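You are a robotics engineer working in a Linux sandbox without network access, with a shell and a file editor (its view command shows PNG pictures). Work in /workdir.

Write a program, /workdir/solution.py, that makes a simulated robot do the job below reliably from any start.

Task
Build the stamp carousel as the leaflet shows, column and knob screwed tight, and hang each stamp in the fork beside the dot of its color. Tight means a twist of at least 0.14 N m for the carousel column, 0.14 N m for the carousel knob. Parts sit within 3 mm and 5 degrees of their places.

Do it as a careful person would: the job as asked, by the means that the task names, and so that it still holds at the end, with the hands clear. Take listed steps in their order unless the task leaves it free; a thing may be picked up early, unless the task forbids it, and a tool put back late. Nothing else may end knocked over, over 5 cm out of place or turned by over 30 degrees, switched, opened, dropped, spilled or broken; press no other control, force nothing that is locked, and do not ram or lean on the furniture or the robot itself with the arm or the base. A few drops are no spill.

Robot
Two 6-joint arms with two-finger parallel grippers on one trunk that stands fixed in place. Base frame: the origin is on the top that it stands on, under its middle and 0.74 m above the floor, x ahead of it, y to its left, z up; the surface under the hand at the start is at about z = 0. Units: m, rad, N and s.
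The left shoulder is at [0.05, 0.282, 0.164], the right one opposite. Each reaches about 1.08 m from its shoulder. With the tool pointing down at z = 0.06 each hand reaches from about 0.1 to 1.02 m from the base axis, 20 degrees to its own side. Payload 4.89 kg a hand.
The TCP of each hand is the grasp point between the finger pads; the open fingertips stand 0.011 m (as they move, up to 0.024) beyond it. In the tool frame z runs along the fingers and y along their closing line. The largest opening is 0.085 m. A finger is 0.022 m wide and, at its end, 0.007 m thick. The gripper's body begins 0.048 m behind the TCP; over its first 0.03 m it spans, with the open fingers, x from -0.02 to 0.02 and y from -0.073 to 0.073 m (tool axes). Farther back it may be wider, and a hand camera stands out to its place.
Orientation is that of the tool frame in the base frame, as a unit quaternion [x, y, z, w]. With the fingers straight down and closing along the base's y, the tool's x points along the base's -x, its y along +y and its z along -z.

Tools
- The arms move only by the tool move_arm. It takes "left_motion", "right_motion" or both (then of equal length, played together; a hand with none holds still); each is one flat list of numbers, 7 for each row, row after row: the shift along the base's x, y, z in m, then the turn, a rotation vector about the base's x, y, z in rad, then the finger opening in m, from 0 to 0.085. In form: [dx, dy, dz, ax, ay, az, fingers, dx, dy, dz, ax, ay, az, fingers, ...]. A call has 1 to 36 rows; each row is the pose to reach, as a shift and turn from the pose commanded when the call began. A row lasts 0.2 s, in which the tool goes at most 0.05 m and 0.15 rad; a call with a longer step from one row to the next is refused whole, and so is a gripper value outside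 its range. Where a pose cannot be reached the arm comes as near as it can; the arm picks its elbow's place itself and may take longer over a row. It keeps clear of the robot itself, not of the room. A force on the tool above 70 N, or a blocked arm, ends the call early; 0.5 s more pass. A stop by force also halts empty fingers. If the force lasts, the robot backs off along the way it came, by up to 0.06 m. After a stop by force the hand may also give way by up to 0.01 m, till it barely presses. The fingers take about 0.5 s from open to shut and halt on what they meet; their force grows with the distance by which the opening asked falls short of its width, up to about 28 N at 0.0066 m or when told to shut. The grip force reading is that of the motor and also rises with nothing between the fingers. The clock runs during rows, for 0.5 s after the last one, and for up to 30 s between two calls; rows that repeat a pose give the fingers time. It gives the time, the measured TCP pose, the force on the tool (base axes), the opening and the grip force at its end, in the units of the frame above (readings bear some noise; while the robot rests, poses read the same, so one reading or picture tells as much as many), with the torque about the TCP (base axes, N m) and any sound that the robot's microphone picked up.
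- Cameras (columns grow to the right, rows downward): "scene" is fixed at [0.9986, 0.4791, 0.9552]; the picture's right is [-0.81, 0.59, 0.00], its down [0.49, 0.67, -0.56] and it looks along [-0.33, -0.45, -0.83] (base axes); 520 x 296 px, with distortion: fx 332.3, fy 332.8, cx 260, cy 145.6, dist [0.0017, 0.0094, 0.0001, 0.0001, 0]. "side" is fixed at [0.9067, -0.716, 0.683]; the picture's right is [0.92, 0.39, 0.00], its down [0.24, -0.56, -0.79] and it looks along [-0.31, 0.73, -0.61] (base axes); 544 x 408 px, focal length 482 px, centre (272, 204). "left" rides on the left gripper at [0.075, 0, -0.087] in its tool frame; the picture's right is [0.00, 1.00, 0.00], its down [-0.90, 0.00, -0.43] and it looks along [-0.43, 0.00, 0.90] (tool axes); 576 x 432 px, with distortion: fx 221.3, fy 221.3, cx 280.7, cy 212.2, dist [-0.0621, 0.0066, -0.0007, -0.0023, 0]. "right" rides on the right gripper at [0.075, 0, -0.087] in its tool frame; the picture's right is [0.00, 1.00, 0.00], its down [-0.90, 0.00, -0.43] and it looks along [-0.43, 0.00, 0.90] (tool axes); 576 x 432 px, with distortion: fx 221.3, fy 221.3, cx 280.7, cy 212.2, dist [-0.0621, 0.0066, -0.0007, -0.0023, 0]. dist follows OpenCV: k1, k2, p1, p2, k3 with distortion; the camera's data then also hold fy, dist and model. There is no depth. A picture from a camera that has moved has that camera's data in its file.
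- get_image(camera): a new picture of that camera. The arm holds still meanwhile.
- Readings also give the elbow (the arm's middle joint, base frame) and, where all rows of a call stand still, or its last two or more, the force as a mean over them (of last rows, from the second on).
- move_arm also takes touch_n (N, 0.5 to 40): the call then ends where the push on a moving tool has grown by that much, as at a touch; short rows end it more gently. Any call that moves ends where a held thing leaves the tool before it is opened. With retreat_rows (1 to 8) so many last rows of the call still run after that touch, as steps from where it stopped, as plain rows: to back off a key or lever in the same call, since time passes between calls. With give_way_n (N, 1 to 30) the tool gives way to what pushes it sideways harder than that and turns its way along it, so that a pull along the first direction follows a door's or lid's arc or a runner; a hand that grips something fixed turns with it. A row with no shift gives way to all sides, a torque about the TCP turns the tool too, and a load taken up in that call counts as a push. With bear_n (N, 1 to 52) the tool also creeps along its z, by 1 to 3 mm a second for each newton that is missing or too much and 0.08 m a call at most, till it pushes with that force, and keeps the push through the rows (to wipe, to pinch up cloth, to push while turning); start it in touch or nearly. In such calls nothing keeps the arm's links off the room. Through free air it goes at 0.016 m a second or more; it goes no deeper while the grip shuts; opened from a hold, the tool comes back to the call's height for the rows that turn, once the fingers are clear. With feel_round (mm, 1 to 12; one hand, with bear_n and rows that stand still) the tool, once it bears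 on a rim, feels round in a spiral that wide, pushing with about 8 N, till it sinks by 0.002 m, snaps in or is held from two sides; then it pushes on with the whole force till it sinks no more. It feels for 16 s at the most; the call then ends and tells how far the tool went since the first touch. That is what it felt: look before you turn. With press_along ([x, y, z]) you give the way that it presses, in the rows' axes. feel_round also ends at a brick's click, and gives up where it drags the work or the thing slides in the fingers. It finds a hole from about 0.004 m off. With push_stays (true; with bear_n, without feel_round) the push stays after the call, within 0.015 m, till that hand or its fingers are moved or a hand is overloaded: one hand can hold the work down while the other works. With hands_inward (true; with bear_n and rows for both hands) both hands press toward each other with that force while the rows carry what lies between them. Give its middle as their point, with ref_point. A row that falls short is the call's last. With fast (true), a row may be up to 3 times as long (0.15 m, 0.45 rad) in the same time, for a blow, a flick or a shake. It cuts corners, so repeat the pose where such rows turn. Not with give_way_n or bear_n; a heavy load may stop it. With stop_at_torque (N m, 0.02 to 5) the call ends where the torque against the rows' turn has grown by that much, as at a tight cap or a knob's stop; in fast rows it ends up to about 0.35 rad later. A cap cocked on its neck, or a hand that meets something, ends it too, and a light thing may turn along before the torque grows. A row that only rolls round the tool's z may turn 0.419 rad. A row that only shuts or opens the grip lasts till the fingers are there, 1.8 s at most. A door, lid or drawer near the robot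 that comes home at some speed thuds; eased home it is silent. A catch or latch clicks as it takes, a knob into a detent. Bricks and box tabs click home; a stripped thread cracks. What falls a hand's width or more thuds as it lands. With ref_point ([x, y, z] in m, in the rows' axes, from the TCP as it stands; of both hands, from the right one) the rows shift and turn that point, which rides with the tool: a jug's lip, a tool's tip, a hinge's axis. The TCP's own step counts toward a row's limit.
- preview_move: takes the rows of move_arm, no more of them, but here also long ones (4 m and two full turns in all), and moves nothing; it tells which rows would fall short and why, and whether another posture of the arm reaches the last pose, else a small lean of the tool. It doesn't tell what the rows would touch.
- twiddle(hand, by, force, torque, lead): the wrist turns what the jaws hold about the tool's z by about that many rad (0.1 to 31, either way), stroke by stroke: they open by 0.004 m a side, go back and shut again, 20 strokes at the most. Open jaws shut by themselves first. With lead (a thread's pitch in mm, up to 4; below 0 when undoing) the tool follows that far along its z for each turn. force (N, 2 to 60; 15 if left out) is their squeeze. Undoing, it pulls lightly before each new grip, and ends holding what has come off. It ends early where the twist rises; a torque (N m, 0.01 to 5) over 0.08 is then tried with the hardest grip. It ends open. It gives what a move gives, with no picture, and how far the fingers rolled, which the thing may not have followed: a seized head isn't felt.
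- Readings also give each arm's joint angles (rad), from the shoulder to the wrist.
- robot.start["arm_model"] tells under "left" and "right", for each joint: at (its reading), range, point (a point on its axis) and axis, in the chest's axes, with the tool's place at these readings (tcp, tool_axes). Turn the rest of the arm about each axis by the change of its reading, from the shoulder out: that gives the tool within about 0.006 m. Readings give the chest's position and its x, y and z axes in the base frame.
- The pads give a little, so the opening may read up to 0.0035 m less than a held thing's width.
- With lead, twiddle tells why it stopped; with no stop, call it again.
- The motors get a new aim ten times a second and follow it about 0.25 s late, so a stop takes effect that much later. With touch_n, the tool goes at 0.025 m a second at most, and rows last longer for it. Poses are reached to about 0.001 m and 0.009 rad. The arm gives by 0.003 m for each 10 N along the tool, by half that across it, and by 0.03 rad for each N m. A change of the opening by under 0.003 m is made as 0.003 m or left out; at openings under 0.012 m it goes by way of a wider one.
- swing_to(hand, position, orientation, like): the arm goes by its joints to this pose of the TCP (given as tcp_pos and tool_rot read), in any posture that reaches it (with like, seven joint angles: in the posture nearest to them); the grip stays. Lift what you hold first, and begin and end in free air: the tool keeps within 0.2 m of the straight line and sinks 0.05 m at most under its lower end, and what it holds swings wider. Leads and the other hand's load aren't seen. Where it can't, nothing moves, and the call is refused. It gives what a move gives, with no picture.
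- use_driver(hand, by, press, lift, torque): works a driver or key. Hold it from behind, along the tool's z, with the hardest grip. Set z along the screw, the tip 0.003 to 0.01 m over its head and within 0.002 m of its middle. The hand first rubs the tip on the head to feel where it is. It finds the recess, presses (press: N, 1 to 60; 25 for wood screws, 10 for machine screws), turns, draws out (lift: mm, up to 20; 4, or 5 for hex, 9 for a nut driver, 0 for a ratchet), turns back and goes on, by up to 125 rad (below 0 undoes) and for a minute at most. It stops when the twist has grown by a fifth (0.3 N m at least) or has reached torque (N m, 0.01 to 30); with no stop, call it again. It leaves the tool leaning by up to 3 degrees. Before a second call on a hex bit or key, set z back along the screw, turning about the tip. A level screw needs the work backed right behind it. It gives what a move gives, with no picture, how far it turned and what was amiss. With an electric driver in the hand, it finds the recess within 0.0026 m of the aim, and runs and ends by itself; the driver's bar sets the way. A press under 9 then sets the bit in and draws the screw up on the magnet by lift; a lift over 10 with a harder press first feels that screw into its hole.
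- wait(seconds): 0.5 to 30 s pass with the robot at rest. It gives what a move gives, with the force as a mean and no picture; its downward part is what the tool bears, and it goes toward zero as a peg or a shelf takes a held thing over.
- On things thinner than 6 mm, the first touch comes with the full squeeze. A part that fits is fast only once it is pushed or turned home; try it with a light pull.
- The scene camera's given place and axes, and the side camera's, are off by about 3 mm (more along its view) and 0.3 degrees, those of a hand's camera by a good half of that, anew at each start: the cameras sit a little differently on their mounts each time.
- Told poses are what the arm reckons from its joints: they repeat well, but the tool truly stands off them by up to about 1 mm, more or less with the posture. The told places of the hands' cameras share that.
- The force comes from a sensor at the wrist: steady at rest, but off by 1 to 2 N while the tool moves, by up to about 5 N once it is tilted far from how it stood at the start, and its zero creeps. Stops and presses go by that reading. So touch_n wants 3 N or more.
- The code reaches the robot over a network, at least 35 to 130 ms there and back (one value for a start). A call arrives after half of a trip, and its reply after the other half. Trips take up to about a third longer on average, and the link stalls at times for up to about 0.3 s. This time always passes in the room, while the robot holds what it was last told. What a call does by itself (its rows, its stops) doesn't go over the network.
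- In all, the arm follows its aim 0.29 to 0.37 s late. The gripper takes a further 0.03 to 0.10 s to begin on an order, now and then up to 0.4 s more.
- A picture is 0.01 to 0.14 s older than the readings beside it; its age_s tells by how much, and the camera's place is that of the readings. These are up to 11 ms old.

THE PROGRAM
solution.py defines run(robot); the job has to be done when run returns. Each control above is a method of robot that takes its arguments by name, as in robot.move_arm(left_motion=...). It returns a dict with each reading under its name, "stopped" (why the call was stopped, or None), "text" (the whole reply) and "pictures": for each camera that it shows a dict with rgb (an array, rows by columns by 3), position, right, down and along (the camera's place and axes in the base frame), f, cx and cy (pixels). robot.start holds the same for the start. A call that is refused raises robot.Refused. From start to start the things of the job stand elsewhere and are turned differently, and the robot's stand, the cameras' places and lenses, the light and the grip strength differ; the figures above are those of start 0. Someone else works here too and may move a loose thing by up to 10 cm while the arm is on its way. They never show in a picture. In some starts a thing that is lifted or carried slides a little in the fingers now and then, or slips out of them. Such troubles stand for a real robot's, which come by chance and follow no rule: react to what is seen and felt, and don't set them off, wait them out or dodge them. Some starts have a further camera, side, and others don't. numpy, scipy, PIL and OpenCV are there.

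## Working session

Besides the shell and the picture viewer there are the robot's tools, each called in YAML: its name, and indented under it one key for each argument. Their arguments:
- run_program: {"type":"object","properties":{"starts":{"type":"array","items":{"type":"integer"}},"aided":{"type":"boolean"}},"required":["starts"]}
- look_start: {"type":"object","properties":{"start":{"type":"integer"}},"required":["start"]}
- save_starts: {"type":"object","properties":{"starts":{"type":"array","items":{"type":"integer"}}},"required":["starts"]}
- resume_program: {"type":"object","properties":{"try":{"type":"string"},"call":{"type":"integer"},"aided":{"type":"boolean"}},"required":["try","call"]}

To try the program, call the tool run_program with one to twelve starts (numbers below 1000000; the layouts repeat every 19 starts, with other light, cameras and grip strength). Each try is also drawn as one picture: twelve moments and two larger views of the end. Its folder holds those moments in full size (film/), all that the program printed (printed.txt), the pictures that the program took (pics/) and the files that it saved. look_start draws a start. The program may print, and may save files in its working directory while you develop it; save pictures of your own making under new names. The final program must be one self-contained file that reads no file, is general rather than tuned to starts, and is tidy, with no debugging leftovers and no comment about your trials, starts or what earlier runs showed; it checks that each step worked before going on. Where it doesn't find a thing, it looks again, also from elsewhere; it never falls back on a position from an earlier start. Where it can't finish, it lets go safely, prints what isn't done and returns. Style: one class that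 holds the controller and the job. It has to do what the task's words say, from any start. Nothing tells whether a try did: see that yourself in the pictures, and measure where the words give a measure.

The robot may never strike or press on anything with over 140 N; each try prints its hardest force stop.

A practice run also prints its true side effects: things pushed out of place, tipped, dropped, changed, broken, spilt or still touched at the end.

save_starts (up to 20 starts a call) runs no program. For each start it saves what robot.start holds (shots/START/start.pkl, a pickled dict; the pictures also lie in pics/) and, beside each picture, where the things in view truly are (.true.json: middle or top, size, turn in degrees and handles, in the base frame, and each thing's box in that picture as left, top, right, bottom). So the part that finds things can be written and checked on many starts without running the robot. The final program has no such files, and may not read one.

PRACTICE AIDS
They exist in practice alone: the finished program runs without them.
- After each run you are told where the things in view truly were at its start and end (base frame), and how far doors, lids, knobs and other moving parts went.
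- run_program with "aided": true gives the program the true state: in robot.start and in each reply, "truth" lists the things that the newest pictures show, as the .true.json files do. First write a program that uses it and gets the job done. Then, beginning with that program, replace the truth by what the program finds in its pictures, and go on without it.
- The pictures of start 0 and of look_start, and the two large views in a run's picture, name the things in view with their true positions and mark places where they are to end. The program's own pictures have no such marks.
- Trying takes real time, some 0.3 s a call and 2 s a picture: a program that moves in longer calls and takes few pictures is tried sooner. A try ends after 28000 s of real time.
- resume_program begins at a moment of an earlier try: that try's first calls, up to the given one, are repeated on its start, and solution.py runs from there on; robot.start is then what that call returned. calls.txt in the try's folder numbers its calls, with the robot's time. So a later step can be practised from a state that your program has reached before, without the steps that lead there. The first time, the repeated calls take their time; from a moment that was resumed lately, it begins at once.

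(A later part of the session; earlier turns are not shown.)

```bash
cd /workdir && cat src/50_job* src/90_tail*; cat dev/hooks.py; cat dev/L.sh; cat dev/lib.py
```

```text
    # ------------------------------------------------------------------ the carousel

    def on_axis(self, height):
        """The upright pose at this height over the middle of the foot."""
        return self.pose((*self.things["foot"].pose[:2, 3], height))

    def hover(self, hand, aim, opening=WIDE_OPEN):
        """Brings a hand to a pose by the carousel, and looks how that stands. `aim` gives the pose anew after each look."""
        for _ in range(4):
            goal = aim()
            self.travel(hand, goal, opening)
            view = self.photograph(hand)
            if hand == self.holder:
                self.check_grip(view)
            if not self.track(self.anchor(), [view]):
                raise RuntimeError("the carousel isn't where it was")
            distance, angle = self.mismatch(goal, aim())
            if distance < 0.006 and angle < 6 * DEG:
                return
        raise RuntimeError("the carousel doesn't stand still")

    def turn_about_axis(self, hand, angle, **options):
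        """Turns a hand clockwise about the carousel's axis. Tells whether it went on to the end."""
        centre = (self.on_axis(0) - self.tool(hand))[:3, 3] * (1, 1, 0)
        return self.command(hand, np.outer(np.arange(1, 21) / 20, (0, 0, 0, 0, 0, -angle)), ref_point=centre.tolist(), **options)

    def thread_holds(self):
        """Gives the held part a turn under a light push, and tells whether it then stands a light pull."""
        self.turn_about_axis(self.holder, 0.8, bear_n=3)
        before = self.tool(self.holder)
        self.creep(self.holder, self.raised(before, 0.007), 0.0005, 3)
        return (self.tool(self.holder) - before)[2, 3] < 0.004

    def seat(self, name):
        """Slips a part over its pin on the carousel's axis, and lets go of it."""
        meets, slipped, _ = SEATS[name]
        goal = self.fetch(name, lambda: self.on_axis(slipped) @ self.spins(8), ("foot", *self.mounted))
        hand, part = self.holder, self.things[name]
        spin = self.pose(turn=self.bearing(goal[:3, 0]) * UP)
        for _ in range(3):
            self.hover(hand, lambda: self.holding_at(self.on_axis(meets + 0.03) @ spin))
            self.glide(hand, self.holding_at(self.on_axis(meets + 0.015) @ spin), 0.01)
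            self.creep(hand, self.holding_at(self.on_axis(slipped - 0.005) @ spin), 0.001, 4)
            for _ in range(1 if name in THREAD_PITCH else 3):
                if part.pose[2, 3] > slipped + 0.001:
                    self.command(hand, np.zeros((2, 6)), bear_n=8, feel_round=4)
                    self.creep(hand, self.raised(self.tool(hand), slipped - 0.005 - part.pose[2, 3]), 0.001, 4)
            if self.thread_holds() if name in THREAD_PITCH else part.pose[2, 3] < meets - 0.012:
                part.pose = self.pose((*self.on_axis(0)[:2, 3], slipped), self.bearing(part.pose[:3, 0]) * UP)
                self.mounted.append(name)
                return self.withdraw(self.let_go(), 0.17)
            self.creep(hand, self.raised(self.tool(hand), meets + 0.03 - part.pose[2, 3]), touch=8)
        raise RuntimeError(f"the {name} doesn't slip on")

    def reach_round(self, name, width, height, lean):
        """Brings open fingers down round a mounted part, to a height where it is so wide, with room to turn it. Gives the hand."""
        grasp = self.tool_poses((0, 0, 0, 0, lean, 0))
        grasp[:3, 3] = (self.things[name].pose[2, 3] + height) * UP - self.apply(grasp, (-0.011 * np.sign(lean), 0, self.fingertip(width)))
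        grasps, merits = self.spins(36) @ grasp, []
        for hand in HANDS:
            gaps = self.room(hand, name, self.on_axis(0) @ grasps, ("foot", *self.mounted))
            gaps = np.min([np.roll(gaps, ahead) for ahead in range(-1, 6)], 0)
            winding = abs(self.stances(hand, self.on_axis(0) @ grasps)[:, 3] - self.stances(hand, self.tool(hand))[3])
            merits.append(np.minimum(gaps, 0.02) - 0.001 * winding - 0.01 * (hand in self.parked))
        which, spin = np.unravel_index(np.argmax(merits), np.shape(merits))
        hand, grasp = HANDS[which], grasps[spin]
        self.hover(hand, lambda: self.on_axis(0.175 - grasp[2, 3]) @ grasp, width + SPARE_OPENING)
        self.come_down(hand, name, self.on_axis(0) @ grasp)
        return hand

    def screw_in(self, name):
        """Turns a part that sits on its thread till it stops."""
        part, home = self.things[name], SEATS[name][2]
        hand = self.reach_round(name, GRIPS[name][0], GRIPS[name][1][0], 0)
        for _ in range(5):
            before = self.tool(hand)
            self.state = self.robot.twiddle(hand=hand, by=18, force=20, torque=0.1, lead=THREAD_PITCH[name])
            self.fingers[hand] = self.opening(hand)
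            part.pose[2, 3] = max(home, part.pose[2, 3] + (self.tool(hand) - before)[2, 3])
            if "too hard" in self.state["text"] or "twist at the wrist rose" in self.state["text"]:
                part.pose[2, 3] = home
                return self.withdraw(hand, 0.17)
        raise RuntimeError(f"the {name} doesn't screw in")

    def tighten(self, name):
        """Takes a screwed-in part where it is widest, and turns it till it is well past tight."""
        width, height, lean = TIGHTENING_GRIPS[name]
        for torque in (0.23, 0.23, 0.2, 0.18):
            hand = self.reach_round(name, width, height, lean)
            self.set_fingers(hand, 0)
            gripped = abs(self.opening(hand) - width) < 0.004
            tight = gripped and not self.turn_about_axis(hand, 40 * DEG, stop_at_torque=torque)
            self.set_fingers(hand, width + SPARE_OPENING)
            self.withdraw(hand, 0.17)
            if tight:
                return
        raise RuntimeError(f"the {name} doesn't get tight")

    def mount(self, name):
        if name not in self.mounted:
            self.seat(name)
        if name in THREAD_PITCH:
            self.screw_in(name)
            self.tighten(name)

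    # ------------------------------------------------------------------ the stamps

    def hanging(self, colour, outward=0.0, above=0.0):
        """The pose of a stamp in its fork, its label outward, or so far outward of and above that."""
        fork = self.things["wheel"].pose @ self.spins(8)[FORKS.index(colour)]
        return self.pose(self.apply(fork, (HANGING_RADIUS + outward, 0, 0)) + (above - 0.037) * UP, (self.bearing(fork[:3, 0]) + 90 * DEG) * UP)

    def hangs_well(self, colour, leeway):
        """Whether a stamp is in its place, within this share of what the job allows."""
        pose, wanted = self.things[colour].pose, self.hanging(colour, -0.0005)
        offset = self.middle(colour) - self.apply(wanted, self.shapes["stamp"].middle)
        twist = self.wrap(self.bearing(pose[:3, 0]) - self.bearing(wanted[:3, 0]))
        return np.linalg.norm(offset * (1, 1, 0.5)) < leeway * 3 * MM and abs(twist) < leeway * 5 * DEG and pose[2, 2] > np.cos(5 * DEG)

    def slide_in(self, colour):
        """Fetches a stamp and slides it into its fork from outside, over the lips."""
        self.fetch(colour, lambda: self.hanging(colour)[None], ("wheel",))
        hand = self.holder
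        self.hover(hand, lambda: self.holding_at(self.hanging(colour, 0.038, 0.05)))
        for _ in range(3):
            if not self.creep(hand, self.holding_at(self.hanging(colour, 0.038, OVER_THE_LIPS))):
                raise RuntimeError(f"the {colour} stamp met something beside the wheel")
            self.hover(hand, lambda: self.holding_at(self.hanging(colour, 0.038, OVER_THE_LIPS)))
            self.glide(hand, self.holding_at(self.hanging(colour, 0.030, OVER_THE_LIPS)), 0.004)
            self.mounted.append(colour)
            if self.creep(hand, self.holding_at(self.hanging(colour, 0, OVER_THE_LIPS)), 0.002, 4):
                return
            self.mounted.remove(colour)
        self.creep(hand, self.holding_at(self.hanging(colour, 0.038, OVER_THE_LIPS)))
        raise RuntimeError(f"the {colour} stamp doesn't slide into its fork")

    def set_right(self, hand, colour):
        """Lifts a stamp in its fork and brings it over its place."""
        plan = self.plan(colour, [hand], (0,), self.hanging(colour)[None], ("wheel",))
        if plan and self.take(hand, colour, plan.grasp, 0.008):
            self.check_grip(self.photograph(hand))
            self.creep(hand, self.holding_at(self.hanging(colour, 0, 0.008)), 0.001, 4)

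    def lower_into_fork(self):
        self.creep(self.holder, self.holding_at(self.hanging(self.held, 0, -0.001)), 0.001, 3)
        self.things[self.held].pose = self.hanging(self.held)
        self.withdraw(self.let_go(0.010), 0.17)

    def hang(self, colour, leeway=0.65):
        """Hangs a stamp in its fork, and sets it right till it is seen to hang well."""
        hand = self.nearest_hand(self.hanging(colour)[:3, 3])
        for attempt in range(4):
            if colour not in self.mounted:
                self.slide_in(colour)
            if self.held:
                hand = self.holder
                self.lower_into_fork()
            self.locate(hand, colour)
            if colour in self.mounted:
                if self.hangs_well(colour, leeway + 0.1 * attempt):
                    return
                self.set_right(hand, colour)
        raise RuntimeError(f"the {colour} stamp doesn't hang well")

    def inspect(self):
        """Looks at the finished carousel from all round, and sees to any stamp that has shifted."""
        axis = self.on_axis(0.09)[:3, 3]
        hand = self.nearest_hand(axis)
        self.locate(hand, "wheel")
        views = self.look_round(hand, axis, self.bearing(self.things["wheel"].pose[:3, 0]), 8, 0.23)
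        self.track("wheel", views)
        amiss = [colour for colour in HANGING_ORDER if not (self.track(colour, views) and self.hangs_well(colour, 0.8))]
        for colour in amiss:
            self.hang(colour, 0.8)

    # ------------------------------------------------------------------ the whole job

    @staticmethod
    def title(name):
        return name + " stamp" if name in FORKS else name

    def empty_hands(self):
        """Sets a held part down where there is room, and brings the hands back into free air."""
        name, hand = self.held, self.holder
        if name in self.mounted:
            self.lower_into_fork()
        elif name:
            self.creep(hand, self.raised(self.tool(hand), 0.03), touch=8)
            spots = np.array([*self.free_spots(name, np.linalg.norm(self.shapes[self.things[name].kind].points[:, :2], axis=1).max()), self.taken_from])
            gaps = self.clearance(hand, self.holding_at(self.raised(spots, 0.02)), self.opening(hand))
            winding = abs(self.stances(hand, self.holding_at(spots))[:, 3] - self.stances(hand, self.tool(hand))[3])
            self.put_down(spots[np.argmax(np.minimum(gaps, 0.015) - 0.0005 * winding)])
        for hand in HANDS:
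            self.withdraw(hand, 0.18)

    def recover(self):
        self.empty_hands()
        if self.tints:
            self.locate(self.nearest_hand(self.middle("foot")), self.anchor())

    def persevere(self, step, *arguments):
        """Does a step, with a fresh start after each setback. Tells whether it got done."""
        for attempt in range(7):
            try:
                if attempt:
                    self.recover()
                step(*arguments)
                return True
            except (RuntimeError, self.robot.Refused) as trouble:
                print(f"Setback: {trouble}.")
        return False

    def stand_clear(self):
        self.empty_hands()
        for hand, other in (HANDS, HANDS[::-1]):
            if hand not in self.parked:
                self.park(hand, self.tool(other)[None])

    def work(self):
        steps = {"finding the parts": (self.survey,)}
        steps.update({f"mounting the {name}": (self.mount, name) for name in SEATS})
        steps.update({f"hanging the {colour} stamp": (self.hang, colour) for colour in HANGING_ORDER})
        steps["the last check"] = (self.inspect,)
        undone = list(itertools.dropwhile(lambda title: self.persevere(*steps[title]), steps))
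        try:
            self.stand_clear()
        except (RuntimeError, self.robot.Refused) as trouble:
            print(f"Setback: {trouble}.")
            if self.held:
                self.creep(self.holder, self.raised(self.tool(self.holder), -self.tool(self.holder)[2, 3]))
                self.withdraw(self.let_go(), 0.18)
        print(f"Not done: {', '.join(undone)}." if undone else "The carousel is built and all stamps hang in their forks.")


def run(robot):
    CarouselJob(robot).work()


import pickle, time, copy, traceback, re
NAMES=dict(paid='red',copy='blue',draft='yellow',posted='green',entered='white',overdue='orange',filed='purple',void='black')
def tname(n):
    w=n.split()
    return w[1] if w[0]=='carousel' else (n if len(w)<2 or w[1]=='tray' else NAMES.get(w[0],n))
class Spy:
    def __init__(s,robot): s.r=robot; s.start=robot.start; s.Refused=robot.Refused; s.n=0; s.T={}; s.f=open('log.txt','a'); s.t=0; s.fresh={}; s.inhand=None; s.P=[]
    def log(s,*a): print(f'[{s.n} {s.t:.0f}]',*a,file=s.f,flush=True)
    def watch(s,r):
        j=s.j; now={tname(t['name']):t for t in r.get('truth') or []}
        for n,t in now.items():
            o=s.T.get(n)
            if n==j.held:
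                if 'left_tcp_pos' not in r: continue
                h=j.holder; T=j.pose(r[h+'_tcp_pos'],Rotation.from_quat(r[h+'_tool_rot']).as_rotvec()); c=(t['centre']-T[:3,3])@T[:3,:3]*1000
                if s.inhand is None or s.inhand[0]!=n or np.linalg.norm(c-s.inhand[1])>2.5:
                    if s.inhand and s.inhand[0]==n: s.log('  SLID',n,s.inhand[1].round(1),'->',c.round(1),'tilt',t['tilt'],'open',r[h+'_opening'])
                    s.inhand=(n,c)
            elif o and not (s.inhand and s.inhand[0]==n) and (np.linalg.norm(np.subtract(t['centre'],o['centre']))>(.012 if n in FORKS and n in j.mounted or n in SEATS and n in j.mounted else .004) or abs(t['tilt']-o['tilt'])>10):
                s.log('  MOVED',n,o['centre'],'->',t['centre'],'yaw',o['yaw'],t['yaw'],'tilt',t['tilt'])
        if s.inhand and s.inhand[0]!=j.held and s.inhand[0] in now: s.inhand=None
        s.T.update(now); s.fresh=now
    def __getattr__(s,k):
        def call(**kw):
            r=getattr(s.r,k)(**kw); s.n+=1; s.t=r.get('time',s.t)
            try: s.watch(r)
            except Exception as e: s.log('hook',repr(e))
            o={a:b for a,b in kw.items() if 'motion' not in a and a!='ref_point'}
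            if k!='get_image' and (r.get('stopped') or set(o)-{'touch_n'} or 'sound' in r['text'].lower() or 'reach' in r['text'] or 'hear' in r['text']):
                h=kw.get('hand') or ('left' if 'left_motion' in kw else 'right')
                extra=' '.join(l for l in r['text'].split('\n') if not l.startswith(('left_','right_','time','chest','truth')))
                extra=re.sub('joints allow a turn.*','',extra)
                s.log('   ',k,h[0],o,'z=%.4f'%r[h+'_tcp_pos'][2],'F',np.round(r[h+'_ft_force'],1),'Mz',r[h+'_moment'][2],'w',r[h+'_opening'],'|',extra[:330])
            return r
        return call
class Dev(CarouselJob):
    def __init__(s,robot):
        super().__init__(Spy(robot)); s.meta=[]; s.log=s.robot.log; s.robot.j=s
    def photograph(s,cam):
        v=super().photograph(cam)
        m=dict(cam=cam,call=s.robot.n,tag=[f.name for f in traceback.extract_stack() if f.name in vars(CarouselJob)][1:],truth=s.robot.fresh,held=s.held,grip=s.grip,mounted=list(s.mounted),lost=set(s.lost),tints=dict(s.tints),mount_error=dict(s.mount_error),
               things={n:(t.kind,t.pose.copy()) for n,t in s.things.items()},told=v.told,camera=v.camera,focal=v.focal,centre=v.centre,dist=v.dist)
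        if cam in HANDS: m.update(tool=s.tool(cam),opening=s.opening(cam))
        with open('meta.pkl','ab') as f: pickle.dump(m,f)
        return v
    def err(s,n):
        if n not in s.things: return ''
        t=s.robot.fresh.get(n) or s.robot.T.get(n)
        if n in TRAYS: t=min([t for k,t in s.robot.T.items() if 'tray' in k] or [None],key=lambda t:t and np.linalg.norm(s.middle(n)-t['centre']))
        if not t: return ''
        P=s.things[n].pose; d=(s.middle(n)-t['centre'])*1000; o=f'{n} d=({d[0]:.1f},{d[1]:.1f}'
        o+=f',z{(P[2,3]-t["foot_top_z"][0])*1000:.1f})' if t['tilt']<10 else f',{d[2]:.1f})'
        if s.things[n].kind in('stamp','wheel'): o+=f' yaw{s.wrap(s.bearing(P[:3,0])-t["yaw"]*DEG)/DEG:.1f}'
        return o+f' tilt{np.degrees(np.arccos(min(1,P[2,2]))):.1f}/{t["tilt"]}'+('' if n in s.robot.fresh else ' OLD')
    def fit(s,*a,**k):
        r=super().fit(*a,**k); s.scores=getattr(s,'scores',[])+[r[1]]; return r
    def settle(s,*a,**k):
        r=super().settle(*a,**k); s.ss=getattr(s,'ss',[])+[r[1]]; return r
    def track(s,n,v,*a):
        s.ss=[]; b=s.middle(n); r=super().track(n,v,*a); mv=np.linalg.norm(s.middle(n)-b)*1000
        if len(s.ss)>1 or mv>3 or not r or traceback.extract_stack()[-2].name!='track_others':
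            s.log('  track',n,r,len(v),f'{s.ss[0]:.2f}',np.round(sorted(s.ss[1:])[::-1][:2],2) if s.ss[1:] else '',f'mv{mv:.1f}',s.err(n))
        return r
    def track_others(s,n,v):
        b=set(s.lost); super().track_others(n,v)
        for o in s.lost-b: s.log('  LOST',o,s.err(o))
    def has_its_colour(s,n,v):
        t=s.handle_tint(n,v); d={c:np.linalg.norm(t-s.tints[c]) for c in FORKS}; own=d.pop(n); r=super().has_its_colour(n,v)
        if not r or own>min(d.values()): s.log('  COLOUR',n,r,round(own,2),round(min(d.values()),2))
        return r
    def check_grip(s,v):
        s.scores=[]; g=s.grip; super().check_grip(v); D=s.grip@np.linalg.inv(g)
        s.log('  grip',np.round(s.scores[:1]+sorted(s.scores[1:])[-1:],2),((s.grip-g)[:3,3]*1000).round(1),(Rotation.from_matrix(D[:3,:3]).as_rotvec()/DEG).round(1),s.err(s.held))
    def register(s,names,*a):
        s.ss=[]; super().register(names,*a); s.log('  register',a[0],np.round(sorted(s.ss)[::-1][:len(names)+2],2))
    def calibrate(s,h,v):
        super().calibrate(h,v); e=s.mount_error[h]; s.log('  calib',h,len(v),(e[:3,3]*1000).round(1),(Rotation.from_matrix(e[:3,:3]).as_rotvec()/DEG).round(2),s.err('foot'))
    def take(s,h,n,g,*a):
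        s.log('take',h,n,(s.stances(h,g)[3:5]/DEG).round(),'room',s.room(h,n,g[None])[0].round(4)); s.scores=[]; r=super().take(h,n,g,*a); s.log('  took',r,np.round(s.scores,2),s.opening(h)); return r
    def thread_holds(s):
        z=s.things[s.held].pose[2,3]; e=s.err(s.held); r=super().thread_holds(); s.log('  thread',r,f'z={z:.4f} -> {s.things[s.held].pose[2,3]:.4f}',e); return r
    def hangs_well(s,c,lee):
        r=super().hangs_well(c,lee); W=s.hanging(c,-.0005); o=(s.middle(c)-s.apply(W,s.shapes['stamp'].middle))@W[:3,:3]*1000; tw=s.wrap(s.bearing(s.things[c].pose[:3,0])-s.bearing(W[:3,0]))/DEG
        x=''; t,w=s.robot.T.get(c),s.robot.T.get('wheel')
        if t and w:
            d=np.subtract(t['centre'],w['centre']); a=(w['yaw']+45*FORKS.index(c))*DEG
            x=f'TRUE out {d@s.heading(a)*1000-66:.1f} side {d@s.heading(a+90*DEG)*1000:.1f} z {t["centre"][2]} yaw {s.wrap(t["yaw"]*DEG-a-90*DEG)/DEG:.1f} tilt {t["tilt"]}'
        s.log('  HANGS' if r else '  AMISS',c,f'out {-o[1]:.1f} side {o[0]:.1f} up {o[2]:.1f} yaw {tw:.1f} tilt {np.degrees(np.arccos(min(1,s.things[c].pose[2,2]))):.1f}',x); return r
    def persevere(s,step,*a):
        def logged(*a):
            s.log('STEP',step.__name__,*a)
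            try: step(*a)
            except Exception as e: s.log('SETBACK',repr(e)); raise
        r=super().persevere(logged,*a)
        if step.__name__=='survey':
            s.log('  ','; '.join(s.err(n) for n in s.things)); pickle.dump({n:(t.kind,t.pose) for n,t in s.things.items()},open('things.pkl','wb'))
        return r
    def recover(s):
        s.log('recover')
        try: super().recover()
        except Exception as e: s.log('SETBACK in recover',repr(e)); raise
for _n in ('seek','put_down','make_room','screw_in','tighten','set_right'):
    def _w(_n=_n):
        def f(s,*a): s.log(_n,*[x for x in a if isinstance(x,str)]); return getattr(CarouselJob,_n)(s,*a)
        return f
    setattr(Dev,_n,_w())
def run(robot):
    j=Dev(robot); t0=time.process_time()
    try: j.work()
    except Exception: j.log(traceback.format_exc()); print(traceback.format_exc()[-300:])
    j.log('END cpu',round(time.process_time()-t0))
#!/bin/bash
# L.sh run [pattern] [width]
grep -aE "${2:-.}" /workdir/runs/$1/log.txt | sed "s/move_arm //; s/'//g; s/  */ /g; s/Stopped at row/stop/; s/the push on the tool had grown.*//" | cut -c1-${3:-190}
import glob,pickle,numpy as np,cv2,time,os
from types import SimpleNamespace
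src=''.join(open(f).read() for f in sorted(glob.glob('/workdir/src/[0-8]*.py')))
open('/tmp/built.py','w').write(src)
import sys; sys.path.insert(0,'/tmp')
from built import *
NAMES=dict(paid='red',copy='blue',draft='yellow',posted='green',entered='white',overdue='orange',filed='purple',void='black')
MOUNT=np.eye(4); MOUNT[:3,3]=[.075,0,-.087]; a=np.array([-.4234,0,.906]); MOUNT[:3,:3]=np.c_[[0,1,0],np.cross(a,[0,1,0]),a]
def job():
    j=CarouselJob.__new__(CarouselJob); j.shapes={k:j.make_shape(k) for k in (*PROFILES,'tray','leaflet')}; j.things={}; j.mount_error={}; j.held=None; j.label_evidence={}
    return j
def tname(n):
    w=n.split()
    return w[1] if w[0]=='carousel' else (n if w[1]=='tray' else NAMES[w[0]])
def loadview(j,f,opening=.085):
    r=pickle.load(open(f,'rb')); c,p=list(r['pictures'].items())[0]
    if c in HANDS:
        v=j.make_view(p); tool=r['tool'] if 'tool' in r else v.told@np.linalg.inv(MOUNT)
        v=j.make_view(p,c,r.get('opening',opening),tool); v.tool=tool
    else: v=j.make_view(p)
    v.raw=p['rgb']; v.truth={tname(t['name']):t for t in r.get('truth',[])}; v.file=f
    return v
def draw(j,v,items,scale=2,crop=None,gain=1.3):
    im=(255*(v.raw[:,:,::-1]/255.)**(1/gain)).astype(np.uint8)
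    im=cv2.resize(im,None,fx=scale,fy=scale,interpolation=cv2.INTER_CUBIC)
    cs,_=cv2.findContours(cv2.resize(v.free,None,fx=scale,fy=scale,interpolation=cv2.INTER_NEAREST),cv2.RETR_LIST,cv2.CHAIN_APPROX_SIMPLE); cv2.drawContours(im,cs,-1,(255,128,0),1)
    for name,kind,pose in items:
        P,T=j.outline(kind,pose,v.camera[:3,3])
        if not len(P): continue
        s=j.in_sight(v,P,name); uv=(j.project(v,P[s])[0]+.5)*scale-.5
        for u in uv: cv2.circle(im,(int(u[0]*16),int(u[1]*16)),12,(255,0,255) if kind!='stamp' else (255,255,0),-1,cv2.LINE_AA,4)
    if crop is not None:
        x0,y0,x1,y1=[int(c*scale) for c in crop]; im=cv2.copyMakeBorder(im,2000,2000,2000,2000,0)[y0+2000:y1+2000,x0+2000:x1+2000]
    return im.copy()
def around(j,v,kind,pose,half):
    c=j.project(v,j.apply(pose,j.shapes[kind].middle)[None])[0][0].round(); return (c[0]-half,c[1]-half,c[0]+half,c[1]+half)
def sheet(ims,cols,out='/tmp/m.png'):
    H=max(i.shape[0] for i in ims);W=max(i.shape[1] for i in ims)
    ims=[cv2.copyMakeBorder(i,0,H-i.shape[0],0,W-i.shape[1],0) for i in ims]
    while len(ims)%cols: ims.append(ims[0]*0)
    cv2.imwrite(out,np.vstack([np.hstack(ims[i:i+cols]) for i in range(0,len(ims),cols)]))
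from PIL import Image
def loadrun(j,d,tags=None,cam=None):
    meta=pickle.load(open(f'/workdir/runs/{d}/meta.pkl','rb'))
    files=[f for f in sorted(glob.glob(f'/workdir/runs/{d}/pics/*.png'),key=lambda f:int(os.path.basename(f).split('_')[0])) if not os.path.basename(f).startswith('000')]
    assert len(files)>=len(meta),(len(files),len(meta))
    V=[]; T={}
    for m,f in zip(meta,files):
        tr={tname(t['name']):t for t in m['truth'] or []}; T.update(tr)
        if tags and m['tag'] not in tags or cam and m['cam']!=cam: continue
        p=dict(m['picture'],rgb=np.array(Image.open(f).convert('RGB')))
        v=j.make_view(p,m['cam'],m['opening'],m['tool']) if m['cam'] in HANDS else j.make_view(p)
        v.raw=p['rgb']; v.truth=tr; v.tag=m['tag']; v.meta=m; v.file=f; v.known=dict(T); V.append(v)
    return V,T
import json
def layout(s):
    T={}
    for f in glob.glob(f'/workdir/shots/{s}/pics/*.true.json'):
        for t in json.load(open(f))['things']: T[tname(t['name'])]=t
    return T
def tpose(j,t): return j.pose((*t['centre'][:2],t['foot_top_z'][0]),t['yaw']*DEG*UP)
def calib(j,V,T,verbose=False):
    for h in HANDS:
        F=[v for v in V if v.hand==h and v.tag=='foot']
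        if len(F)<4: continue
        keep=j.things; j.things={'foot':SimpleNamespace(kind='foot',pose=tpose(j,T['foot']))}
        j.calibrate(h,F); e=j.mount_error[h]
        for v in V:
            if v.hand==h: v.camera=v.told@e
        j.foot=getattr(j,'foot',{}); j.foot[h]=j.things['foot'].pose
        if verbose: print(h,len(F),'cam',(e[:3,3]*1000).round(2),(Rotation.from_matrix(e[:3,:3]).as_rotvec()/DEG).round(2),'foot err',((j.things['foot'].pose[:2,3]-T['foot']['centre'][:2])*1000).round(2))
        j.things=keep
def drawmatch(j,v,name,kind,pose,half=60,size=450,reach=2):
    sc=size/2/half; crop=around(j,v,kind,pose,half); im=draw(j,v,[],sc,crop)
    m=j.match_edges(v,name,kind,pose,reach)
    if m is None: return im
    uv=j.project(v,m.points)[0]; q=j.project(v,m.points+m.slopes*(m.offsets/(m.slopes**2).sum(1))[:,None])[0]
    for a,b,c in zip(uv,q,m.clarity):
        a=((a-crop[:2]+.5)*sc*16).astype(int); b=((b-crop[:2]+.5)*sc*16).astype(int)
        cv2.circle(im,tuple(a),14,(255,0,255),-1,cv2.LINE_AA,4)
        if c>0: cv2.line(im,tuple(a),tuple(b),(0,int(255*min(1,c*1.5)),int(255*(1-c))),1,cv2.LINE_AA,4)
    return im

def job():
    class R: start={}; Refused=Exception
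    return CarouselJob(R)
def metas(d):
    M=[]
    with open(f'/workdir/runs/{d}/meta.pkl','rb') as f:
        while True:
            try: M.append(pickle.load(f))
            except EOFError: break
    files=[f for f in sorted(glob.glob(f'/workdir/runs/{d}/pics/*.png'),key=lambda f:int(os.path.basename(f).split('_')[0])) if not os.path.basename(f).startswith('000')]
    T={}
    for m,f in zip(M,files):
        m['file']=f; T.update(m['truth']); m['known']=dict(T)
    return M
def view(j,m):
    t=m['told']; rgb=np.array(Image.open(m['file']).convert('RGB'))
    p=dict(rgb=rgb,position=t[:3,3],right=t[:3,0],down=t[:3,1],along=t[:3,2],f=m['focal'][0],fy=m['focal'][1],cx=m['centre'][0],cy=m['centre'][1],dist=m['dist'])
    v=j.make_view(p,m['cam'],m['opening'],m['tool']) if m['cam'] in HANDS else j.make_view(p)
    v.camera=m['camera']; v.raw=rgb; v.meta=m; v.truth=m['truth']
    return v
def restore(j,m):
    j.things={n:SimpleNamespace(kind=k,pose=p.copy()) for n,(k,p) in m['things'].items()}; j.held=m['held']; j.grip=m['grip']; j.mounted=list(m['mounted']); j.holder=m['cam'] if m['held'] else None; j.lost=set(m.get('lost',())); j.tints=m.get('tints',{})
    if 'tool' in m:
        h=m['cam']; j.state={h+'_tcp_pos':m['tool'][:3,3],h+'_tool_rot':Rotation.from_matrix(m['tool'][:3,:3]).as_quat(),h+'_opening':m['opening']}
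```

```bash
cd /workdir && for s in 57 60 61; do echo == $s; dev/L.sh 019_start$s 'STEP|SETBACK|HANGS|AMISS|SLID|MOVED|LOST|COLOUR|seek|thread|END|recover' 150; done
```

```text
== 57
[0 0] STEP survey
[69 151] STEP mount column
[109 250] thread True z=0.0250 -> 0.0250 column d=(-1.0,-0.8,z-0.0) tilt0.2/0
[125 391] STEP mount wheel
[142 429] SETBACK RuntimeError("the carousel isnt where it was")
[142 429] recover
[158 468] STEP mount wheel
[179 522] STEP mount knob
[202 580] thread True z=0.1143 -> 0.1141 knob d=(-0.9,-0.9,z0.3) tilt0.3/0
[218 746] STEP hang red
[249 812] HANGS red out 0.2 side -0.6 up 0.3 yaw -0.5 tilt 0.8 TRUE out 0.1 side 0.6 z 0.087 yaw 0.0 tilt 0
[249 812] STEP hang yellow
[278 870] HANGS yellow out 0.8 side 0.1 up 0.6 yaw -0.4 tilt 4.0 TRUE out 0.1 side 0.6 z 0.086 yaw 0.0 tilt 2
[278 870] STEP hang white
[310 943] HANGS white out 1.1 side -0.1 up 0.5 yaw 0.4 tilt 0.3 TRUE out 1.1 side -0.5 z 0.087 yaw 0.0 tilt 0
[310 943] STEP hang purple
[341 1010] HANGS purple out 0.2 side -0.0 up 0.4 yaw 0.4 tilt 0.9 TRUE out 1.1 side 0.5 z 0.087 yaw 0.0 tilt 0
[341 1010] STEP hang blue
[372 1078] HANGS blue out 0.9 side -1.2 up 0.5 yaw -1.2 tilt 1.7 TRUE out 1.3 side -1.4 z 0.087 yaw 0.0 tilt 0
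[372 1078] STEP hang green
[402 1144] HANGS green out 0.9 side 0.3 up -0.3 yaw -0.3 tilt 1.9 TRUE out 0.5 side 0.7 z 0.087 yaw -1.0 tilt 0
[402 1144] STEP hang orange
[433 1216] HANGS orange out 1.3 side 0.1 up 0.6 yaw -0.3 tilt 1.5 TRUE out 1.9 side 0.7 z 0.087 yaw 0.0 tilt 0
[433 1216] STEP hang black
[465 1280] HANGS black out -0.5 side 0.3 up -0.7 yaw 1.1 tilt 1.2 TRUE out -1.6 side -0.2 z 0.087 yaw 0.0 tilt 0
[465 1280] STEP inspect
[488 1320] HANGS red out 0.3 side -0.0 up -0.2 yaw 0.2 tilt 0.4 TRUE out 0.1 side -0.5 z 0.087 yaw 0.0 tilt 0
[488 1320] HANGS yellow out 0.9 side -0.3 up 0.5 yaw 0.3 tilt 0.8 TRUE out 1.1 side -0.5 z 0.087 yaw 0.0 tilt 0
[488 1320] HANGS white out 1.3 side -0.4 up 0.5 yaw -0.5 tilt 0.5 TRUE out 2.2 side -1.4 z 0.087 yaw -1.0 tilt 0
[488 1320] HANGS purple out 0.6 side 0.1 up 0.7 yaw 0.5 tilt 0.1 TRUE out 0.1 side -0.5 z 0.087 yaw 0.0 tilt 0
[488 1320] HANGS blue out 0.8 side -0.7 up -0.1 yaw 0.1 tilt 0.6 TRUE out 0.6 side -0.8 z 0.087 yaw -1.0 tilt 0
[488 1320] HANGS green out 0.4 side 0.3 up -0.2 yaw -0.6 tilt 1.0 TRUE out 0.5 side 0.7 z 0.087 yaw -1.0 tilt 0
[488 1320] HANGS orange out 1.4 side 0.4 up 0.5 yaw -0.2 tilt 0.4 TRUE out 1.3 side -0.0 z 0.087 yaw 0.0 tilt 0
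[488 1320] HANGS black out -0.6 side 0.1 up -0.8 yaw 0.5 tilt 0.0 TRUE out -1.6 side -0.2 z 0.087 yaw 0.0 tilt 0
[490 1328] END cpu 49
== 60
[0 0] STEP survey
[60 114] STEP mount column
[122 284] thread True z=0.0252 -> 0.0250 column d=(1.1,-1.7,z0.2) tilt0.2/0
[138 413] STEP mount wheel
[160 466] STEP mount knob
[181 526] MOVED foot [0.519, 0.058, 0.016] -> [0.519, 0.068, 0.018] yaw 178.0 -174.0 tilt 2
[183 532] MOVED foot [0.519, 0.068, 0.017] -> [0.523, 0.069, 0.016] yaw -174.0 -177.0 tilt 0
[184 533] thread True z=0.1163 -> 0.1148 knob d=(0.9,0.8,z1.3) tilt0.3/1
[202 701] STEP hang red
[232 757] HANGS red out 0.5 side -0.0 up 0.9 yaw -0.5 tilt 1.1 TRUE out -0.1 side -0.8 z 0.087 yaw 0.0 tilt 0
[232 757] STEP hang yellow
[310 916] HANGS yellow out 0.0 side 0.7 up -0.7 yaw 0.7 tilt 2.6 TRUE out -0.6 side 1.4 z 0.086 yaw 1.0 tilt 2
[310 916] STEP hang white
[340 976] HANGS white out 0.6 side -0.0 up 0.1 yaw -0.3 tilt 0.4 TRUE out 0.2 side 0.9 z 0.087 yaw 0.0 tilt 0
[340 976] STEP hang purple
[415 1125] HANGS purple out 0.4 side -0.5 up -1.3 yaw -0.2 tilt 0.5 TRUE out 0.8 side 0.1 z 0.087 yaw -1.0 tilt 0
[415 1125] STEP hang blue
[446 1193] HANGS blue out -0.2 side 0.4 up 1.0 yaw 0.7 tilt 2.5 TRUE out -0.7 side -0.8 z 0.087 yaw 1.0 tilt 0
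[446 1193] STEP hang green
[478 1264] HANGS green out 0.3 side -0.7 up 0.9 yaw -0.5 tilt 2.2 TRUE out -0.6 side 1.3 z 0.087 yaw 0.0 tilt 0
[478 1264] STEP hang orange
[510 1333] HANGS orange out -0.2 side 0.2 up 0.4 yaw 0.3 tilt 1.7 TRUE out 0.4 side 1.2 z 0.087 yaw 0.0 tilt 0
[510 1333] STEP hang black
[539 1390] HANGS black out 1.4 side -0.1 up 0.1 yaw -0.7 tilt 1.3 TRUE out 1.2 side -0.9 z 0.087 yaw 0.0 tilt 0
[539 1390] STEP inspect
[560 1421] HANGS red out 0.2 side -0.2 up -0.7 yaw -0.2 tilt 0.8 TRUE out -0.1 side -0.8 z 0.087 yaw 0.0 tilt 0
[560 1421] HANGS yellow out 0.1 side 0.7 up 1.2 yaw -0.7 tilt 1.6 TRUE out 0.1 side 0.6 z 0.087 yaw 1.0 tilt 0
[560 1421] HANGS white out 0.3 side -0.1 up 1.1 yaw -0.2 tilt 0.5 TRUE out 0.1 side 0.6 z 0.087 yaw 0.0 tilt 0
[560 1421] HANGS purple out 0.2 side -0.0 up 0.8 yaw -0.5 tilt 0.2 TRUE out 0.7 side -0.2 z 0.087 yaw 0.0 tilt 0
[560 1421] HANGS blue out -0.4 side -0.2 up -0.8 yaw 1.2 tilt 0.5 TRUE out -0.8 side -0.7 z 0.087 yaw 1.0 tilt 0
[560 1421] HANGS green out 0.0 side 0.0 up 0.7 yaw -0.8 tilt 0.2 TRUE out -0.7 side 0.3 z 0.087 yaw 0.0 tilt 0
[560 1421] HANGS orange out -0.5 side 0.6 up 1.2 yaw -0.3 tilt 0.1 TRUE out 0.4 side 1.2 z 0.087 yaw 0.0 tilt 0
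[560 1421] HANGS black out 0.8 side -0.3 up -0.9 yaw 0.2 tilt 0.2 TRUE out 1.2 side -0.9 z 0.087 yaw 0.0 tilt 0
[562 1429] END cpu 57
== 61
[0 0] STEP survey
[60 119] STEP mount column
[80 183] thread True z=0.0253 -> 0.0251 column d=(0.3,-1.8,z0.3) tilt0.1/0
[96 313] STEP mount wheel
[113 352] SETBACK RuntimeError("the carousel isnt where it was")
[113 352] recover
[129 392] STEP mount wheel
[145 432] SETBACK RuntimeError("the carousel isnt where it was")
[145 432] recover
[161 472] STEP mount wheel
[183 530] STEP mount knob
[204 579] thread True z=0.1143 -> 0.1142 knob d=(-0.1,-0.7,z0.3) tilt0.2/0
[220 747] STEP hang red
[250 805] HANGS red out 0.3 side -0.0 up 0.2 yaw 0.2 tilt 1.5 TRUE out 1.0 side 0.3 z 0.087 yaw 0.0 tilt 0
[250 805] STEP hang yellow
[279 863] HANGS yellow out 0.2 side 0.1 up 1.3 yaw -0.0 tilt 1.6 TRUE out 1.0 side 0.3 z 0.086 yaw 0.0 tilt 2
[279 863] STEP hang white
[311 934] HANGS white out 1.0 side 0.4 up -0.3 yaw 0.2 tilt 0.3 TRUE out 1.1 side -0.7 z 0.087 yaw 0.0 tilt 0
[311 934] STEP hang purple
[340 992] HANGS purple out 0.9 side -0.1 up 0.3 yaw 0.1 tilt 0.7 TRUE out 1.0 side 0.3 z 0.087 yaw 0.0 tilt 0
[340 992] STEP hang blue
[371 1062] HANGS blue out 0.5 side 0.5 up -0.2 yaw -1.2 tilt 1.6 TRUE out 1.2 side 1.6 z 0.087 yaw 0.0 tilt 0
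[371 1062] STEP hang green
[401 1127] HANGS green out 0.4 side -0.2 up -0.4 yaw 0.3 tilt 1.3 TRUE out 0.5 side -0.5 z 0.087 yaw 1.0 tilt 0
[401 1127] STEP hang orange
[432 1198] HANGS orange out 0.7 side 0.0 up 0.7 yaw 0.4 tilt 0.5 TRUE out 1.2 side 0.2 z 0.087 yaw 1.0 tilt 0
[432 1198] STEP hang black
[462 1267] HANGS black out 0.4 side 0.9 up -0.3 yaw 0.7 tilt 1.3 TRUE out 0.5 side 0.9 z 0.087 yaw 0.0 tilt 0
[462 1267] STEP inspect
[485 1306] HANGS red out 0.3 side -0.0 up 0.0 yaw -0.1 tilt 0.1 TRUE out 1.0 side 0.3 z 0.087 yaw 0.0 tilt 0
[485 1306] HANGS yellow out 0.3 side 0.1 up 0.5 yaw 0.2 tilt 0.5 TRUE out 1.0 side 0.3 z 0.087 yaw 0.0 tilt 0
[485 1306] HANGS white out 0.9 side 0.1 up 0.6 yaw -0.6 tilt 0.4 TRUE out 1.0 side 0.3 z 0.087 yaw 0.0 tilt 0
[485 1306] HANGS purple out 0.9 side -0.3 up 0.6 yaw -0.5 tilt 0.2 TRUE out 1.0 side 0.3 z 0.087 yaw 0.0 tilt 0
[485 1306] HANGS blue out 0.6 side 0.8 up -0.4 yaw -0.3 tilt 0.4 TRUE out 1.2 side 1.6 z 0.087 yaw 0.0 tilt 0
[485 1306] HANGS green out 0.3 side -0.3 up -0.2 yaw -0.5 tilt 0.6 TRUE out 1.2 side 0.2 z 0.087 yaw 1.0 tilt 0
[485 1306] HANGS orange out 1.1 side -0.0 up 0.6 yaw 0.5 tilt 0.4 TRUE out 1.2 side 0.2 z 0.087 yaw 1.0 tilt 0
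[485 1306] HANGS black out 0.4 side 0.7 up -0.1 yaw -0.2 tilt 0.1 TRUE out 0.5 side 0.9 z 0.087 yaw 0.0 tilt 0
[487 1315] END cpu 52
```

```bash
cd /workdir && dev/L.sh 019_start60 . 260 | awk '/STEP mount knob/,/STEP hang red/'; echo; dev/L.sh 019_start61 . 200 | awk '/STEP mount wheel/,/STEP mount knob/' | head -70
```

```text
[160 466] STEP mount knob
[167 483] track knob True 2 0.82 mv0.8 knob d=(0.3,0.6,z0.8) tilt5.2/0
[167 483] take left knob [16. 0.] room 0.0044
[174 499] took True [0.8] 0.0296
[178 506] grip [0.9 0.91] [-0.1 -0.5 -0. ] [-0. 0. 0.] knob d=(0.4,1.5,z2.7) tilt0.1/5
[178 506] track foot True 1 0.70 mv2.8 foot d=(0.4,0.6,z0.0) tilt0.0/0
[180 512] l {touch_n: 4} z=0.1415 F [-0.3 0.6 -0.3] Mz -0.01 w 0.0296 | left 
[181 526] MOVED foot [0.519, 0.058, 0.016] -> [0.519, 0.068, 0.018] yaw 178.0 -174.0 tilt 2
[181 526] l {bear_n: 8, feel_round: 4} z=0.1436 F [ 8. -0.8 6.9] Mz 0.01 w 0.0296 | left 
[182 527] l {touch_n: 4} z=0.1425 F [ 3.4 0.4 -1.3] Mz -0.01 w 0.0296 | left 
[183 532] MOVED foot [0.519, 0.068, 0.017] -> [0.523, 0.069, 0.016] yaw -174.0 -177.0 tilt 0
[183 532] l {bear_n: 3} z=0.1410 F [-0.8 4.8 2.9] Mz 0.0 w 0.0296 | left 
[184 533] l {touch_n: 3} z=0.1410 F [0.1 1.3 0.2] Mz -0.02 w 0.0296 | left 
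[184 533] thread True z=0.1163 -> 0.1148 knob d=(0.9,0.8,z1.3) tilt0.3/1
[186 536] screw_in knob
[188 538] track wheel True 1 0.17 [0.73 0.18] mv11.1 wheel d=(0.1,1.0,z0.0) yaw-0.1 tilt0.1/0
[190 540] track wheel True 1 0.73 mv0.0 wheel d=(0.1,1.0,z0.0) yaw-0.2 tilt0.1/0
[192 605] twiddle l {hand: left, by: 18, force: 20, torque: 0.1, lead: 1.05} z=0.1374 F [-0.2 -0.3 0.1] Mz -0.01 w 0.0424 | fingers rolled: 17.994 strokes: 7
[193 665] twiddle l {hand: left, by: 18, force: 20, torque: 0.1, lead: 1.05} z=0.1359 F [-0.4 -0.1 0. ] Mz -0.02 w 0.0424 | fingers rolled: 15.882 strokes: 6
[194 688] twiddle l {hand: left, by: 18, force: 20, torque: 0.1, lead: 1.05} z=0.1356 F [-0.3 0.2 -0.6] Mz -0.01 w 0.0428 | fingers rolled: 2.269 strokes: 3 stopped: the twist at the wrist rose to the torque asked for
[195 690] tighten knob
[197 691] track wheel True 1 0.82 mv0.7 wheel d=(0.5,0.4,z0.0) yaw-0.2 tilt0.3/0
[200 698] l {stop_at_torque: 0.23} z=0.1339 F [-0.4 0.5 0. ] Mz -0.16 w 0.03 | left 
[202 701] STEP hang red

[96 313] STEP mount wheel
[103 332] track foot True 2 0.79 mv3.8 foot d=(-1.2,4.0,z0.0) tilt0.0/0
[103 332] track wheel True 2 0.82 mv0.2 wheel d=(-0.7,1.1,z0.0) yaw-0.1 tilt0.0/0
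[103 332] take right wheel [-8. 0.] room 0.0255
[109 345] took True [0.83] 0.0267
[113 352] grip [0.24 0.35] [0. 0. 0.] [0. 0. 0.] wheel d=(-1.9,0.8,z0.7) yaw8.0 tilt0.3/0
[113 352] track foot False 1 0.39 [0.4 0.27] mv0.0 foot d=(-1.2,4.0,z0.0) tilt0.0/0
[113 352] SETBACK RuntimeError("the carousel isnt where it was")
[113 352] recover
[114 356] put_down
[117 361] grip [0.23 0.33] [0. 0. 0.] [0. 0. 0.] wheel d=(-2.2,0.2,z1.1) yaw8.0 tilt0.4/0
[119 368] r {touch_n: 4} z=0.0340 F [ 0.2 -0.4 -1.5] Mz 0.01 w 0.0261 | right 
[129 392] track foot True 2 0.84 mv3.1 foot d=(-0.5,-0.3,z0.0) tilt0.0/0
[129 392] STEP mount wheel
[135 410] track foot True 2 0.79 mv3.9 foot d=(-1.0,3.5,z0.0) tilt0.0/0
[135 410] track wheel True 2 0.35 [0.81 0.19] mv1.8 wheel d=(-0.9,1.7,z-0.0) yaw-0.3 tilt0.0/0
[135 410] take right wheel [29. 0.] room 0.022
[141 426] took True [0.84] 0.0267
[145 432] grip [0.27 0.36] [0. 0. 0.] [ 0. -0. -0.] wheel d=(-0.2,-1.2,z0.9) yaw7.9 tilt0.3/0
[145 432] track foot False 1 0.36 [0.26 0.2 ] mv0.0 foot d=(-1.0,3.5,z0.0) tilt0.0/0
[145 432] SETBACK RuntimeError("the carousel isnt where it was")
[145 432] recover
[146 436] put_down
[149 441] grip [0.25 0.34] [0. 0. 0.] [ 0. -0. -0.] wheel d=(0.3,-0.6,z0.9) yaw7.7 tilt0.2/0
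[151 448] r {touch_n: 4} z=0.0344 F [ 0. -1.2 -1.8] Mz 0.02 w 0.0261 | right 
[161 472] track foot True 2 0.83 mv4.6 foot d=(-0.5,-0.7,z0.0) tilt0.0/0
[161 472] STEP mount wheel
[167 490] track foot True 2 0.80 mv4.3 foot d=(-1.2,3.5,z0.0) tilt0.0/0
[167 490] track wheel True 2 0.35 [0.81 0.18] mv2.5 wheel d=(-1.0,1.0,z-0.0) yaw-0.1 tilt0.0/0
[167 490] take right wheel [-129. 0.] room 0.0143
[173 503] took True [0.85] 0.0281
[177 510] grip [0.87 0.88] [ 0.4 -2.3 -0. ] [ 0.1 -0.2 -0. ] wheel d=(-1.0,1.7,z1.0) yaw0.4 tilt0.5/0
[177 510] track foot True 1 0.89 mv2.0 foot d=(-1.8,1.7,z0.0) tilt0.0/0
[179 518] r {touch_n: 4} z=0.1368 F [ 0.2 -0.5 -2.1] Mz 0.04 w 0.0281 | right 
[180 524] r {bear_n: 8, feel_round: 4} z=0.1204 F [-0.3 -2.5 -0.4] Mz 0.04 w 0.0281 | right 
[181 526] r {touch_n: 4} z=0.1204 F [ 0.2 -1.2 0.2] Mz 0.03 w 0.0281 | right 
[183 530] STEP mount knob
```

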